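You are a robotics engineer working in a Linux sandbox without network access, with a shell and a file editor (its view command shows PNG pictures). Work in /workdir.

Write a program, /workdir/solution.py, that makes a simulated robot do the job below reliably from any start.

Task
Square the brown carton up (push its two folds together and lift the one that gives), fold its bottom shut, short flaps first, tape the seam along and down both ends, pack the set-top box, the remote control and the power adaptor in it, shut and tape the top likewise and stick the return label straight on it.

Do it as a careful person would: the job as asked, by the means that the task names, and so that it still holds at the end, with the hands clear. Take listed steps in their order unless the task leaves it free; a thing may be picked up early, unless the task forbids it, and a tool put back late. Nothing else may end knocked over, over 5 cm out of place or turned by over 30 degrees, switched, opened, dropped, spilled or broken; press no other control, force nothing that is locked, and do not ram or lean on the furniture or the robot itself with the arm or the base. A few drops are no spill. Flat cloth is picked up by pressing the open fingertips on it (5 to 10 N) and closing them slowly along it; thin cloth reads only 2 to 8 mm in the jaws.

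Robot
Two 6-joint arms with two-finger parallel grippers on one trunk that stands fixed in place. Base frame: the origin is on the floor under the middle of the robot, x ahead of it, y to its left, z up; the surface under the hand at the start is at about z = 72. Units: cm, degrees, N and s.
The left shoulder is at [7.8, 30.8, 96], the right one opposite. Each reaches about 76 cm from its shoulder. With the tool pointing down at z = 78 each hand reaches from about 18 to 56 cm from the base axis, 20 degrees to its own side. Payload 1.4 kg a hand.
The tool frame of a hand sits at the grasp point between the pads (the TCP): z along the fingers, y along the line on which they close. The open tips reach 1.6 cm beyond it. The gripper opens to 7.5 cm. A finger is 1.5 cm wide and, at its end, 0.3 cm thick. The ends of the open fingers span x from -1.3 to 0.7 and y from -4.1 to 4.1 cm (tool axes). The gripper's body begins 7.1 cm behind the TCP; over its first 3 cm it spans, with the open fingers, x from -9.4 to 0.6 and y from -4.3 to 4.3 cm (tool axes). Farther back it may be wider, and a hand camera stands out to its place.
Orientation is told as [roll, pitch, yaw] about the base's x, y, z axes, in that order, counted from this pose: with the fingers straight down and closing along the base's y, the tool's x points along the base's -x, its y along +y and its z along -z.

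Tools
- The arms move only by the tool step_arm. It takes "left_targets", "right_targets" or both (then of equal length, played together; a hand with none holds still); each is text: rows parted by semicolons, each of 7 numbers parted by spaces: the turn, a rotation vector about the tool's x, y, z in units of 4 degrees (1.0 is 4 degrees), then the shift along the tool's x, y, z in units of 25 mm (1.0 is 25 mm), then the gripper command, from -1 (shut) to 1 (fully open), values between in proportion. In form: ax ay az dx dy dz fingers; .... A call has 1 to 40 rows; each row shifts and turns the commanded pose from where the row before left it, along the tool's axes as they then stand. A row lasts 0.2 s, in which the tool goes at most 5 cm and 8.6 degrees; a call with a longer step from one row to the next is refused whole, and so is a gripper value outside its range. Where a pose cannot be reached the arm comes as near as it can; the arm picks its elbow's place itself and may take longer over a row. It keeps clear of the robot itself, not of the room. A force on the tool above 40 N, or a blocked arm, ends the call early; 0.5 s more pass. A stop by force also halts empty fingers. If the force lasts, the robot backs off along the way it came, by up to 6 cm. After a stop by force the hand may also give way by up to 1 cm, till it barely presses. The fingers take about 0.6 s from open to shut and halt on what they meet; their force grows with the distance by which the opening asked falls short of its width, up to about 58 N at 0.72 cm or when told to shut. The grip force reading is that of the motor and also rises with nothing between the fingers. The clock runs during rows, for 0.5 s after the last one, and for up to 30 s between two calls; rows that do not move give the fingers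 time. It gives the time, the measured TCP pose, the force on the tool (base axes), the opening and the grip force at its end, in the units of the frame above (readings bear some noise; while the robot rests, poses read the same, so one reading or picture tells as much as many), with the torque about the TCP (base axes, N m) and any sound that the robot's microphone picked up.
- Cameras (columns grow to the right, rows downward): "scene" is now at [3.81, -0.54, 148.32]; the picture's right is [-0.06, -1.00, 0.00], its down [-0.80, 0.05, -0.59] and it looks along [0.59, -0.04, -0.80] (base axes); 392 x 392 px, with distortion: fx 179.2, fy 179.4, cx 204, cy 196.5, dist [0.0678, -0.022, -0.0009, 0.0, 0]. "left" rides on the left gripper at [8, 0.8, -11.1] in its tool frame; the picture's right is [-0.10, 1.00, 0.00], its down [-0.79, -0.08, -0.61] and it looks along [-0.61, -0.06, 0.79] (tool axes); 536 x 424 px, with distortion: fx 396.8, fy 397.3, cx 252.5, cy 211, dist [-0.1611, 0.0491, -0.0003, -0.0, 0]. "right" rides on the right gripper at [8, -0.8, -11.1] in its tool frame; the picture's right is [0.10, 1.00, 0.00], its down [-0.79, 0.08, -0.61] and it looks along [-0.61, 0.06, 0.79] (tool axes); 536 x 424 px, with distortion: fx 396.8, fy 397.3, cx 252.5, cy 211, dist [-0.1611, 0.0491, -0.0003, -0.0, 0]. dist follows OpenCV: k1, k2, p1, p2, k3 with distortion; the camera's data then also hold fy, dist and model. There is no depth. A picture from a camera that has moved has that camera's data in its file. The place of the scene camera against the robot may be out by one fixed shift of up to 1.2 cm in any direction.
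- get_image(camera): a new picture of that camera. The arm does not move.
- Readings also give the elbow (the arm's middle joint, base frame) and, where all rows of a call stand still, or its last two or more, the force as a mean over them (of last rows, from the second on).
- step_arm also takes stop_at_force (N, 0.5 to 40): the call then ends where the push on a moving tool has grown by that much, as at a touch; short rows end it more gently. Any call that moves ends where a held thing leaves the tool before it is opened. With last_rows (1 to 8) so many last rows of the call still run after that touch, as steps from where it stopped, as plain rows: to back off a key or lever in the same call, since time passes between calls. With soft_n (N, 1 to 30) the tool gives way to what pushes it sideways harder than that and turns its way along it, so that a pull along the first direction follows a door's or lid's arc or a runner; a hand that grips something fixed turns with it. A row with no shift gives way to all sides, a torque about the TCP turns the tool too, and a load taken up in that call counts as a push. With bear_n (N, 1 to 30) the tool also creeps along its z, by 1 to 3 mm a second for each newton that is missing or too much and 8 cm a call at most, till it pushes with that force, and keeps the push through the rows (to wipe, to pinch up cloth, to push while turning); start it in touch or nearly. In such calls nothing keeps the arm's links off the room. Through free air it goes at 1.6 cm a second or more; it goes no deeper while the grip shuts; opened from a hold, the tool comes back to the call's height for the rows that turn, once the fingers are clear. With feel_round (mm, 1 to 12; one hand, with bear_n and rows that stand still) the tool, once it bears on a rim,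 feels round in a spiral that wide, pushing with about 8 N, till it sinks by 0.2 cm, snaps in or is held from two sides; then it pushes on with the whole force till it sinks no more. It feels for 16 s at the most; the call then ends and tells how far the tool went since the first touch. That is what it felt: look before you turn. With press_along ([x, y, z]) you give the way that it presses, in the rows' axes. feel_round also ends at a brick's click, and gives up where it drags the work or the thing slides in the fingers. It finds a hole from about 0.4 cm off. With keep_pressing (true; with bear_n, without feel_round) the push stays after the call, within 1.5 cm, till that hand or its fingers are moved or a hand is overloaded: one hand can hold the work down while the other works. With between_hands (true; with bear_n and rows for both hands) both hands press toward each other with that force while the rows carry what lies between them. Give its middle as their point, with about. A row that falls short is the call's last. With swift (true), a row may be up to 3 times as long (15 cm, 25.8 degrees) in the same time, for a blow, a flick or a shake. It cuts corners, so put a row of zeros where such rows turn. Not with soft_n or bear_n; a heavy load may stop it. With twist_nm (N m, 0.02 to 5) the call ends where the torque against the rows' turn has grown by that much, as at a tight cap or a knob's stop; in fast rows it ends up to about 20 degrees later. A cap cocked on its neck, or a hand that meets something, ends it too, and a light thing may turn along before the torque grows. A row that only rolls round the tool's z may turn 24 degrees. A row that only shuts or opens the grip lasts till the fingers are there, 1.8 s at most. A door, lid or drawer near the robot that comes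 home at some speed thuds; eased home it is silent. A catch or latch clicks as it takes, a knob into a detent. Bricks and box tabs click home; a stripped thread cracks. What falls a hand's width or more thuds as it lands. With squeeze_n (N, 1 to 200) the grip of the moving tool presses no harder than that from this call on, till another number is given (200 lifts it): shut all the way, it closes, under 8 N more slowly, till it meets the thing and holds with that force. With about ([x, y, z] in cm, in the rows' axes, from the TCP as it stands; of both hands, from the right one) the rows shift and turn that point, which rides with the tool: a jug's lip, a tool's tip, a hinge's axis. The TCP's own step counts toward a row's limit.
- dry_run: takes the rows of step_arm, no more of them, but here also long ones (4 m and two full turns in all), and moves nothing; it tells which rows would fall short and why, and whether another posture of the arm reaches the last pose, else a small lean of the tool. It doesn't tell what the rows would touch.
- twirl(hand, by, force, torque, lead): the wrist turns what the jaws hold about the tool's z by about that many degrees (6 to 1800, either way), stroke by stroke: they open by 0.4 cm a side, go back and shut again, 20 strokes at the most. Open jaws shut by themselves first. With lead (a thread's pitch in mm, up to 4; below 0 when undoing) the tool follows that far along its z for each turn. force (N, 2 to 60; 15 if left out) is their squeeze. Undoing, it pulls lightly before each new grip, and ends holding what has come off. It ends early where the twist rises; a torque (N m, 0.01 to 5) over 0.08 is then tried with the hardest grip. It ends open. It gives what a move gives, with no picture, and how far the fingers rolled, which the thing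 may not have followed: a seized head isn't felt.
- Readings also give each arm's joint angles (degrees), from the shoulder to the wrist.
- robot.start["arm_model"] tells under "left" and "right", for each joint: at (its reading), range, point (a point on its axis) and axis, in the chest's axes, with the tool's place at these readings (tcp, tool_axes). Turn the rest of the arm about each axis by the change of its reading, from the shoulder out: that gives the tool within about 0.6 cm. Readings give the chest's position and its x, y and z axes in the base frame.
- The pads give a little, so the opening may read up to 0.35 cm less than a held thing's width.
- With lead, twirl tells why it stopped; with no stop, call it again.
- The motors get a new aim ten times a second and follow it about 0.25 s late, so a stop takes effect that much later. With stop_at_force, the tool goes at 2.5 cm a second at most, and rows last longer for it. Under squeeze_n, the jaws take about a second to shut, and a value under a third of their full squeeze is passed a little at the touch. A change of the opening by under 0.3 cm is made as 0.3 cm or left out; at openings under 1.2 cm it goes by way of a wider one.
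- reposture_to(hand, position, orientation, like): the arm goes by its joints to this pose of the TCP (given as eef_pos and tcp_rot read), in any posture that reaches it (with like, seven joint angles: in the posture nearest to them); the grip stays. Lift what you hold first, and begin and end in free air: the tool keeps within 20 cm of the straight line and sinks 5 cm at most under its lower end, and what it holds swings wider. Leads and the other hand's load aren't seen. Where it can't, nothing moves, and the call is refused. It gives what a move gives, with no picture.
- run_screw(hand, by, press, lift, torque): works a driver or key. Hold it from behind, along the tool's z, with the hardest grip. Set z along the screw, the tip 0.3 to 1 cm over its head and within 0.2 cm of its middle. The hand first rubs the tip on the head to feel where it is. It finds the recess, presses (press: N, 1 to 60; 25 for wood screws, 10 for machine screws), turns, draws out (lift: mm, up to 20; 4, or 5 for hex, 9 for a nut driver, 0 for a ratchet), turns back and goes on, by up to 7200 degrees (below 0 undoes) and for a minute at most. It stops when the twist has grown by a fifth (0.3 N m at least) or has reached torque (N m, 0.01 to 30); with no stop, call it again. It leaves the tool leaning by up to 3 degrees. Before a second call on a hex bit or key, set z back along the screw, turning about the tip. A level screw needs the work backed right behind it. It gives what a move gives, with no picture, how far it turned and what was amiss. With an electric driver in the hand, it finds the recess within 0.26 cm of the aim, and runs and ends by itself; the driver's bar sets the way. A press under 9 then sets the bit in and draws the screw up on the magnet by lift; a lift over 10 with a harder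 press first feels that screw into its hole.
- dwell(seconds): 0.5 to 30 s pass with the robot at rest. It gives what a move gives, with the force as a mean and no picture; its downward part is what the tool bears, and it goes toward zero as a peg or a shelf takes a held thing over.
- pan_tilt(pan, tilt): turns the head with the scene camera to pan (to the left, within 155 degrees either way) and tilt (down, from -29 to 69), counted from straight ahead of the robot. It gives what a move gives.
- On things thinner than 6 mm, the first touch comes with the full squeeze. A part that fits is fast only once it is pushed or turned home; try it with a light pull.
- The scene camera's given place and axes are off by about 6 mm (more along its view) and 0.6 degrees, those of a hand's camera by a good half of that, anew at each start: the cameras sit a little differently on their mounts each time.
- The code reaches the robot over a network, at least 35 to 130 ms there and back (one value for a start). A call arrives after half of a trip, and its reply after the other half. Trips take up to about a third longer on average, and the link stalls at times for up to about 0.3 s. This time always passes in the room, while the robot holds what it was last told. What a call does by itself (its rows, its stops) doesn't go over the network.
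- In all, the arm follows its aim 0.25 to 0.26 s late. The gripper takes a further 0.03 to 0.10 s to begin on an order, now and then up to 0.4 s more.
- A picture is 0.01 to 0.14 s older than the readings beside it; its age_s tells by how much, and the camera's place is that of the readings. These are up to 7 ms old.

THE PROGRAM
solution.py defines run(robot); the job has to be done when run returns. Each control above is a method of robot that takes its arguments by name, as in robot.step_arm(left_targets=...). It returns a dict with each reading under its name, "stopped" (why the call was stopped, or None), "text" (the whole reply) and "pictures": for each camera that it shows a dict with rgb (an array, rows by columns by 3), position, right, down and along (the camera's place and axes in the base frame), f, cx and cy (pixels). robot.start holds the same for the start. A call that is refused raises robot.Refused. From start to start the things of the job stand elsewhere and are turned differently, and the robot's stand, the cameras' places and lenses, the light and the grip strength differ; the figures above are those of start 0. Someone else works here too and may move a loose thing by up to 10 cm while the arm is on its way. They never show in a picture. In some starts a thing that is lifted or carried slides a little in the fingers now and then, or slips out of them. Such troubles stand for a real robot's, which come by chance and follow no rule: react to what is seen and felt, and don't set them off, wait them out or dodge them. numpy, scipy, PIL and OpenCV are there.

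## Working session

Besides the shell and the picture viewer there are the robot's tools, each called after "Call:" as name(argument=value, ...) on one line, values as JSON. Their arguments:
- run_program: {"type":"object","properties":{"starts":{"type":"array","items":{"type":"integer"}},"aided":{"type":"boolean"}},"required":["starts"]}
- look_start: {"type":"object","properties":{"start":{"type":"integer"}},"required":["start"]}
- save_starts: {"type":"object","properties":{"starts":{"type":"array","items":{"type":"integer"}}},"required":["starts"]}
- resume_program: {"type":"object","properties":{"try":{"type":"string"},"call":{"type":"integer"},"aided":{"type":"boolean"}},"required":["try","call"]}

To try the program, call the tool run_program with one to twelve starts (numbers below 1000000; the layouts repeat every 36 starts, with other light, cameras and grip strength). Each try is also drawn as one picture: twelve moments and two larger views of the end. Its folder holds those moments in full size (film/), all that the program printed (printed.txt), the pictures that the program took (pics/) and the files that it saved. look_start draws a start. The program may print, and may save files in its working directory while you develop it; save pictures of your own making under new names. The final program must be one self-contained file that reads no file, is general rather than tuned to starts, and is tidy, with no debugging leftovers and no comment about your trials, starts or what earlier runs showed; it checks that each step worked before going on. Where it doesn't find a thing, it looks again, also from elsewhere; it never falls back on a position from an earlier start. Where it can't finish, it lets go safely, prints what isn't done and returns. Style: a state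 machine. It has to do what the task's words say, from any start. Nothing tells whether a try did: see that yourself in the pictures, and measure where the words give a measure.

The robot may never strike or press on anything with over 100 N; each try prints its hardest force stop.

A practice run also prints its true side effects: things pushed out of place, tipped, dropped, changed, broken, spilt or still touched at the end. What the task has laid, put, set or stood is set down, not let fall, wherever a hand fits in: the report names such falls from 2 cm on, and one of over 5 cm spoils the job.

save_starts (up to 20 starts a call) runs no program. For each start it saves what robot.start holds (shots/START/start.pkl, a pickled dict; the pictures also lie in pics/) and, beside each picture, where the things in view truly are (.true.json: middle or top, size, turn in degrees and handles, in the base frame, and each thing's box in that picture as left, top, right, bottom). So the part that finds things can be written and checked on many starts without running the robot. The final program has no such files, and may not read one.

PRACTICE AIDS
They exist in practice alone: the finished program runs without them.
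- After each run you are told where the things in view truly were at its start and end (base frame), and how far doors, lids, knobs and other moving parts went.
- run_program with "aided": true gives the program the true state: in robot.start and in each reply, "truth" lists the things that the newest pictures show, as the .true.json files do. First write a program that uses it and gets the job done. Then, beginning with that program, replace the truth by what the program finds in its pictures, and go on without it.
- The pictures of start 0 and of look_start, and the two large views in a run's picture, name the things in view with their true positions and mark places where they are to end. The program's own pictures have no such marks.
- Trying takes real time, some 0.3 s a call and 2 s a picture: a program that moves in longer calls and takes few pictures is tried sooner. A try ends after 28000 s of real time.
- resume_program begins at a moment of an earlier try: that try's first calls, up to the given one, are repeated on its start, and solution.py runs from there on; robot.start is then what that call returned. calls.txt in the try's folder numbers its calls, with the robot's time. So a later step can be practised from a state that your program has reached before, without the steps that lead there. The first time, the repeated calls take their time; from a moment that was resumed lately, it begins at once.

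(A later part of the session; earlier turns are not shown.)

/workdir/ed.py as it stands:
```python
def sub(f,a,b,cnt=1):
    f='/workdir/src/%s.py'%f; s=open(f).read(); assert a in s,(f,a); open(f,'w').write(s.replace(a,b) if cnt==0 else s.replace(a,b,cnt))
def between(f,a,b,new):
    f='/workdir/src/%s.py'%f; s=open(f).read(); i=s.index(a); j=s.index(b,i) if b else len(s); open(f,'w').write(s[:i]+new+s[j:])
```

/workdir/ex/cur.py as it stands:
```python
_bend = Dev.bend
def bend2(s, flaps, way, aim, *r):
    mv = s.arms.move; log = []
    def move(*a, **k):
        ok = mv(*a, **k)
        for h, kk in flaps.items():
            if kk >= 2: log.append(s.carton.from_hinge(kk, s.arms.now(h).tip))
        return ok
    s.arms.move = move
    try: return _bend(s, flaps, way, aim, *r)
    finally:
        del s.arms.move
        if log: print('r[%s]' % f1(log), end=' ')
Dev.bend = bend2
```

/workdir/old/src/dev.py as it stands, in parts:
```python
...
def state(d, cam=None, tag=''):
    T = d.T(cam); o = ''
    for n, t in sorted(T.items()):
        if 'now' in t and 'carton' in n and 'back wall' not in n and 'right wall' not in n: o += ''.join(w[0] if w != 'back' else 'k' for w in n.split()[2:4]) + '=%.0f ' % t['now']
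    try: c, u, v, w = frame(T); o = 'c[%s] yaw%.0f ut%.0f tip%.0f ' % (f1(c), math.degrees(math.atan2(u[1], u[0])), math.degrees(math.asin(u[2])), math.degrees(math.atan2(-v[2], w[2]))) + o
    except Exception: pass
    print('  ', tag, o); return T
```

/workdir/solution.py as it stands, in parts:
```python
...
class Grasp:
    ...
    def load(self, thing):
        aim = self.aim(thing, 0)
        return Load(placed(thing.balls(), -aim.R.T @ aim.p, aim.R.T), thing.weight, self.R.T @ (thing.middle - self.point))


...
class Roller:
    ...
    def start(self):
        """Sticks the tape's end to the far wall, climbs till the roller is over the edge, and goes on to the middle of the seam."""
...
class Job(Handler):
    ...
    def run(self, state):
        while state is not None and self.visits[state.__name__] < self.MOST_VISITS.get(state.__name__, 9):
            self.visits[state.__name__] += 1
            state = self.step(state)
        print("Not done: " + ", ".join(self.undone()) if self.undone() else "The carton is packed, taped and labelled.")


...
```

Call:
run_program(starts=[20,21], aided=true)

```text
start 20: the program ran to its end; ended at 654 s after 409 calls; force stops 0; side effects: none; picture: runs/173_start20/film.png
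truly, at the start (base frame, cm): brown carton middle [54.0, -18.7, 72.2], turned -90.0 degrees; set-top box middle [46.5, -0.7, 73.4], turned -4.0 degrees; brown carton inside top [49.8, -18.7, 79.8], turned -90.0 degrees; remote control middle [54.5, 8.3, 73.0], turned 3.0 degrees; power adaptor middle [55.8, -2.2, 73.5], turned -91.0 degrees; return label middle [68.8, 2.8, 79.5], turned -90.0 degrees; brown carton front bottom flap middle [45.4, -18.7, 72.2], turned to 0.0 degrees (shut 90.0, open 0.0); brown carton left bottom flap middle [45.8, -15.2, 72.8], turned to 0.0 degrees (shut 90.0, open 0.0); brown carton back bottom flap middle [45.4, -33.7, 73.1], turned to 0.0 degrees (shut 90.0, open 0.0); brown carton left wall middle [54.0, -15.2, 72.8], turned to 2.0 degrees (shut 90.0, open 0.0); brown carton back wall middle [54.0, -33.7, 73.1], turned to 178.0 degrees (shut 90.0, open 0.0); brown carton left top flap middle [62.2, -15.2, 72.8], turned to 0.0 degrees (shut 90.0, open 0.0); brown carton front top flap middle [62.6, -18.7, 72.2], turned to 0.0 degrees (shut 90.0, open 0.0); brown carton back top flap middle [62.6, -33.7, 73.1], turned to 0.0 degrees (shut 90.0, open 0.0); blue tape gun middle [58.4, -56.8, 74.9], turned 10.0 degrees
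truly, at the end (base frame, cm): brown carton middle [48.7, -13.9, 87.5], turned -87.0 degrees; set-top box middle [43.3, -56.8, 73.4], turned -2.0 degrees; return label middle [68.8, 2.8, 79.5], turned -90.0 degrees; brown carton right top flap middle [41.0, -25.8, 79.9], turned to -0.0 degrees (shut 90.0, open 0.0); brown carton right wall middle [49.2, -25.4, 79.8], turned to 87.4 degrees (shut 90.0, open 0.0)
truly, parts that move: brown carton front bottom flap turns from 90 (shut) to 0 (open) degrees: 0 at the start, -0.4 to 90.6 on the way, 90.5 at the end; brown carton left bottom flap turns from 90 (shut) to 0 (open) degrees: 0 at the start, 0 to 164.6 on the way, 98.8 at the end; brown carton back bottom flap turns from 90 (shut) to 0 (open) degrees: 0 at the start, 0 to 90.4 on the way, 90.3 at the end; brown carton left wall turns from 90 (shut) to 0 (open) degrees: 2 at the start, 2 to 135 on the way, 87.4 at the end; brown carton back wall turns from 90 (shut) to 0 (open) degrees: 178 at the start, 45 to 178 on the way, 92.6 at the end; brown carton left top flap turns from 90 (shut) to 0 (open) degrees: 0 at the start, 0 to 0 on the way, -0 at the end; brown carton front top flap turns from 90 (shut) to 0 (open) degrees: 0 at the start, -1.4 to 5 on the way, 0.5 at the end; brown carton back top flap turns from 90 (shut) to 0 (open) degrees: 0 at the start, -3.7 to 4.2 on the way, -0.8 at the end
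gauge 0.7 1.1
40 stow_gun; 62 make_room: flat e[-0.1 -0.1 0.8] w2
91 make_room: flat e[-0.1 -0.1 0.7] w2
121 make_room: flat e[-0.0 -0.2 0.5] w2
137 make_room: flat e[0.0 -0.1 0.7] w2
139 square: T0 @50,-14,97 e[-0.1 0.0 -0.1 1.0] w93/94 f-,0,-,0
163 tumble: T0 @45,-15,85 e[-0.3 -0.2 -4.6 0.7] w87/95 f-,0,0,-
178 tumble: T1 @45,-15,87 e[0.1 -0.0 0.0 2.7] w87/87 f-,0,0,-
180 fetch_gun; lag-2.3..-0.1>152 209 fold_short: T1 @45,-15,87 e[0.2 0.4 0.0 3.3] w87/90 f-,106,-0,-
lag-0.8..0.1>90 r[5.5 5.5 5.2 5.0 4.8 4.7 4.9 5.0 4.9 4.8] lag-1.3..0.0>90 r[5.5 5.3 5.4 5.4 5.0 5.0 5.1 5.2 5.4 5.5] 235 fold_long: T1 @45,-16,140 e[-0.0 -0.5 0.0 3.7] w87/90 f100,95,53,-
b0.7/0.7 b1.2/6.1 b0.4/3.7 #363 snap; 283 tape: T1 @44,-15,138 e[-0.4 1.1 0.0 0.7] w87/90 f100,95,90,90
366 check_tape: T1 @45,-17,142 e[-0.1 -0.5 0.0 4.8] w87/90 f100,95,90,90
376 tumble: T1 @49,-13,95 e[-0.3 0.2 4.7 2.1] w87/90 f-,-,-,-
Not done: pack the set-top box

start 21: the program ran to its end; ended at 743 s after 455 calls; force stops 0; side effects: none; picture: runs/173_start21/film.png
truly, at the start (base frame, cm): brown carton middle [52.1, -21.0, 72.2], turned -73.0 degrees; set-top box middle [44.8, -0.1, 73.4], turned -6.0 degrees; brown carton inside top [48.0, -22.2, 79.8], turned -73.0 degrees; remote control middle [44.2, 10.3, 73.0], turned -160.0 degrees; power adaptor middle [57.4, 0.1, 73.5], turned -74.0 degrees; return label middle [65.2, 0.2, 79.5], turned -93.0 degrees; brown carton left bottom flap middle [43.2, -20.0, 72.8], turned to 0.0 degrees (shut 90.0, open 0.0); brown carton front bottom flap middle [43.8, -23.5, 72.2], turned to 0.0 degrees (shut 90.0, open 0.0); brown carton back bottom flap middle [48.1, -37.9, 73.1], turned to 0.0 degrees (shut 90.0, open 0.0); brown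 carton left wall middle [51.1, -17.6, 72.8], turned to 2.0 degrees (shut 90.0, open 0.0); brown carton back wall middle [56.4, -35.4, 73.1], turned to 178.0 degrees (shut 90.0, open 0.0); brown carton left top flap middle [59.0, -15.3, 72.8], turned to 0.0 degrees (shut 90.0, open 0.0); brown carton front top flap middle [60.3, -18.5, 72.2], turned to 0.0 degrees (shut 90.0, open 0.0); brown carton back top flap middle [64.7, -32.9, 73.1], turned to 0.0 degrees (shut 90.0, open 0.0)
truly, at the end (base frame, cm): brown carton middle [51.1, -11.6, 87.5], turned -87.0 degrees; set-top box middle [44.7, -57.8, 73.4], turned -1.0 degrees; power adaptor middle [58.4, 10.0, 73.5], turned 66.0 degrees; return label middle [65.2, 0.2, 79.5], turned -93.0 degrees; blue tape gun middle [60.3, -44.2, 74.9], turned -75.0 degrees
truly, parts that move: brown carton left bottom flap turns from 90 (shut) to 0 (open) degrees: 0 at the start, 0 to 156.3 on the way, 93.7 at the end; brown carton front bottom flap turns from 90 (shut) to 0 (open) degrees: 0 at the start, 0 to 90.6 on the way, 90.4 at the end; brown carton back bottom flap turns from 90 (shut) to 0 (open) degrees: 0 at the start, 0 to 90.6 on the way, 90.5 at the end; brown carton left wall turns from 90 (shut) to 0 (open) degrees: 2 at the start, 2 to 135 on the way, 90.7 at the end; brown carton back wall turns from 90 (shut) to 0 (open) degrees: 178 at the start, 45 to 178 on the way, 89.3 at the end; brown carton left top flap turns from 90 (shut) to 0 (open) degrees: 0 at the start, -0.3 to 0 on the way, -0.2 at the end; brown carton front top flap turns from 90 (shut) to 0 (open) degrees: 0 at the start, -2.9 to 4.9 on the way, 0.3 at the end; brown carton back top flap turns from 90 (shut) to 0 (open) degrees: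 0 at the start, 0 to 4.9 on the way, 1.5 at the end
gauge 0.7 0.0
40 stow_gun; 64 make_room: flat e[-0.0 -0.0 -0.2] w2
93 make_room: flat e[-0.0 -0.0 -0.2] w2
121 make_room: flat e[-0.0 -0.0 -0.1] w2
148 make_room: flat e[-0.1 0.1 -0.3] w2
make_room: the carton has not followed the fingers
164 make_room: flat e[0.0 -0.0 0.1] w2
183 make_room: flat e[-0.0 -0.0 0.1] w2
185 square: T0 @50,-13,97 e[-0.0 0.1 -0.1 0.8] w93/95 f-,0,-,0
206 tumble: T0 @47,-11,85 e[-0.8 0.2 -4.6 3.6] w92/95 f-,0,0,-
222 tumble: T1 @48,-11,83 e[0.3 0.2 0.0 1.5] w92/93 f-,0,0,-
224 fetch_gun; lag-2.0..-0.0>152 251 fold_short: T1 @48,-11,83 e[0.5 0.2 0.0 0.4] w91/90 f-,94,1,-
lag-1.4..0.1>90 r[5.2 5.1 5.3 5.5 5.0 6.3 6.0 5.9 5.6 5.7] lag-0.4..0.1>90 r[5.3 5.3 5.4 5.5 5.5 5.5 5.5 5.5 5.2 5.2] 278 fold_long: T1 @47,-16,137 e[-0.3 -0.1 0.0 2.3] w91/90 f95,94,53,-
b-0.0/0.2 b0.4/6.1 b-0.3/3.8 #411 snap; 328 tape: T1 @47,-16,134 e[0.3 0.6 0.0 -0.8] w91/90 f95,94,90,91
414 check_tape: T1 @47,-16,138 e[-0.2 -0.1 0.0 3.3] w91/90 f95,94,90,91
422 tumble: T1 @51,-11,95 e[-0.8 0.5 4.7 1.6] w91/90 f-,-,-,-
Not done: pack the set-top box
```

```bash
cd /workdir; for d in runs/16[89]_* runs/17[03]_*; do echo $d $(stat -c %y $d/solution.py $d/mark_0.pkl $d/film.png 2>/dev/null | cut -c12-19) $(wc -l < $d/calls.txt) $(ls $d/pics | grep -c png); done; nproc; uptime
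```

```text
runs/168_start20 12:13:04 12:13:05 00:00:00 247 79
runs/168_start21 12:13:47 12:13:47 00:00:00 359 105
runs/168_start22 12:13:05 12:13:06 00:00:00 270 80
runs/168_start23 12:13:05 12:13:06 00:00:00 839 184
runs/168_start24 12:13:04 12:13:05 00:00:00 810 178
runs/168_start29 12:13:43 12:13:43 00:00:00 835 190
runs/169_start20 12:46:35 12:46:36 00:00:00 257 76
runs/169_start21 12:46:34 12:46:36 00:00:00 796 173
runs/169_start30 12:46:35 12:46:36 00:00:00 821 176
runs/169_start31 12:46:35 12:46:36 00:00:00 819 174
runs/169_start32 12:47:10 12:47:11 00:00:00 764 175
runs/169_start34 12:47:07 12:47:08 00:00:00 572 149
runs/170_start15 13:18:36 13:18:37 00:00:00 819 181
runs/170_start17 13:18:05 13:18:06 00:00:00 1025 206
runs/170_start20 13:18:34 13:18:35 00:00:00 1110 152
runs/170_start21 13:18:05 13:18:06 00:00:00 655 157
runs/170_start22 13:18:05 13:18:06 00:00:00 1080 227
runs/170_start34 13:18:05 13:18:06 00:00:00 857 197
runs/173_start20 14:06:04 14:06:06 00:00:00 409 93
runs/173_start21 14:06:05 14:06:06 00:00:00 455 104
2
 14:16:07 up 21:25,  0 users,  load average: 0.02, 0.15, 0.17
```

```bash
cd /workdir && for d in runs/16[5-9]_* runs/17[03]_*; do echo $d $(stat -c %y $d/mark_0.pkl $d/spots.pkl 2>/dev/null | cut -c12-19) $(wc -l < $d/calls.txt); done; ls runs | cut -d_ -f1 | uniq -c | sort -n | tail -4
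```

```text
runs/165_start0 51
runs/166_start15 11:27:40 11:57:34 802
runs/166_start17 11:27:42 11:47:45 536
runs/166_start18 11:28:22 11:56:48 788
runs/166_start19 11:27:42 12:00:40 885
runs/166_start28 11:27:40 11:45:56 493
runs/166_start63 11:28:19 11:39:18 333
runs/167_start63 12:12:04 216
runs/168_start20 12:13:05 12:19:22 247
runs/168_start21 12:13:47 12:23:22 359
runs/168_start22 12:13:06 12:19:53 270
runs/168_start23 12:13:06 12:41:58 839
runs/168_start24 12:13:05 12:39:43 810
runs/168_start29 12:13:43 12:39:22 835
runs/169_start20 12:46:36 12:52:52 257
runs/169_start21 12:46:36 13:09:52 796
runs/169_start30 12:46:36 13:10:32 821
runs/169_start31 12:46:36 13:10:36 819
runs/169_start32 12:47:11 13:09:40 764
runs/169_start34 12:47:08 13:02:32 572
runs/170_start15 13:18:37 13:37:45 819
runs/170_start17 13:18:06 13:42:28 1025
runs/170_start20 13:18:35 13:44:50 1110
runs/170_start21 13:18:06 13:34:50 655
runs/170_start22 13:18:06 13:47:13 1080
runs/170_start34 13:18:06 13:39:04 857
runs/173_start20 14:06:06 14:14:15 409
runs/173_start21 14:06:06 14:15:33 455
      6 169
      6 170
      8 040
     10 156
```

```bash
cd /workdir && for d in runs/156_* runs/040_*; do echo $d $(stat -c %y $d/mark_0.pkl 2>/dev/null | cut -c12-19) $(stat -c %y $d/mark_*.pkl $d/spots.pkl 2>/dev/null | sort | tail -1 | cut -c12-19) $(wc -l < $d/calls.txt); done; for f in $(cat parts); do cat src/$f.py; done > /tmp/final.py; python -m pyflakes /tmp/final.py 2>&1 | head; wc /tmp/final.py; head -20 /tmp/final.py; grep -n "print(\|open(\|truth" /tmp/final.py
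```

```text
runs/156_start11 08:51:30 09:16:56 826
runs/156_start12 08:52:01 09:08:46 647
runs/156_start16 08:51:29 09:08:22 631
runs/156_start2 08:52:03 08:58:18 294
runs/156_start25 08:51:36 09:20:12 914
runs/156_start26 08:50:39 08:51:52 68
runs/156_start35 08:50:42 08:57:10 268
runs/156_start4 08:50:41 09:48:03 743
runs/156_start6 08:51:36 08:55:33 153
runs/156_start7 08:50:40 09:17:53 861
runs/040_start0 50
runs/040_start16 50
runs/040_start20 50
runs/040_start24 50
runs/040_start27 44
runs/040_start3 50
runs/040_start32 50
runs/040_start7 39
python3.13: No module named pyflakes
  2641  16420 133570 /tmp/final.py
"""Erects, fills, tapes and labels a carton with two soft arms. Units: cm, degrees, N."""
import collections
import contextlib
import copy
import functools
import itertools
import math

import cv2
import numpy as np
from scipy.optimize import least_squares
from scipy.sparse.csgraph import dijkstra
from scipy.spatial.distance import cdist
from scipy.spatial.transform import Rotation

# ---------------------------------------------------------------- geometry

X, Y, Z = np.eye(3)
DOWN = np.diag([-1.0, 1.0, -1.0])
TABLE = 72.0
1929:            print("the blade was not heard to cut")
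2448:        print("a long flap does not go down")
2492:            print("the tape does not run all along the seam")
2594:            print("the label sits askew")
2624:            print(f"{state.__name__}: {trouble}")
2629:            print(f"letting go: {trouble}")
2636:        print("Not done: " + ", ".join(self.undone()) if self.undone() else "The carton is packed, taped and labelled.")
```

```bash
cd /workdir && rm -f ex/cur.py && python - <<'EOF'
from ed import *
sub('job','''            self.visits[state.__name__] += 1
''','''            self.visits[state.__name__] += 1
            print(f"{self.arms.reply['t']:.0f} s: {state.__name__}")
''')
EOF
grep -n "self.reply" src/arms.py | head -3; cat > fin.sh <<'EOF'
#!/bin/bash
for f in $(cat parts); do cat src/$f.py; done > solution.py
python - <<'PY'
import ast, builtins, pickle
src = open('solution.py').read(); tree = ast.parse(src)
g = {}; exec(compile(src, 'solution.py', 'exec'), g)
stored = {n.id for n in ast.walk(tree) if isinstance(n, ast.Name) and not isinstance(n.ctx, ast.Load)} | {a.arg for a in ast.walk(tree) if isinstance(a, ast.arg)} | {n.name for n in ast.walk(tree) if isinstance(n, (ast.FunctionDef, ast.ExceptHandler))}
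loads = {n.id for n in ast.walk(tree) if isinstance(n, ast.Name) and isinstance(n.ctx, ast.Load)}
attrs = {n.attr for n in ast.walk(tree) if isinstance(n, ast.Attribute)}
print('undefined', loads - stored - set(g) - set(dir(builtins)))
print('unused', [n for n in list(g) + [f.name for f in ast.walk(tree) if isinstance(f, ast.FunctionDef)] if n not in loads | attrs and not n.startswith('__')])
print('t' in pickle.load(open('shots/0/start.pkl', 'rb')))
PY
EOF
chmod +x fin.sh; ./fin.sh; cp solution.py final_a.py
```

```text
39:        self.robot, self.reply, self.heard = robot, robot.start, ""
49:        R = Rotation.from_euler("xyz", self.reply[hand + "_tcp_rot"], degrees=True).as_matrix() @ DOWN
50:        return vec(*self.reply[hand + "_eef_pos"]), R
undefined set()
unused ['least_squares']
True
```

```bash
cd /workdir && grep -c least_squares solution.py && sed -i '/^from scipy.optimize import least_squares$/d' src/core.py && ./fin.sh && cp solution.py final_a.py
```

```text
1
undefined set()
unused []
True
```

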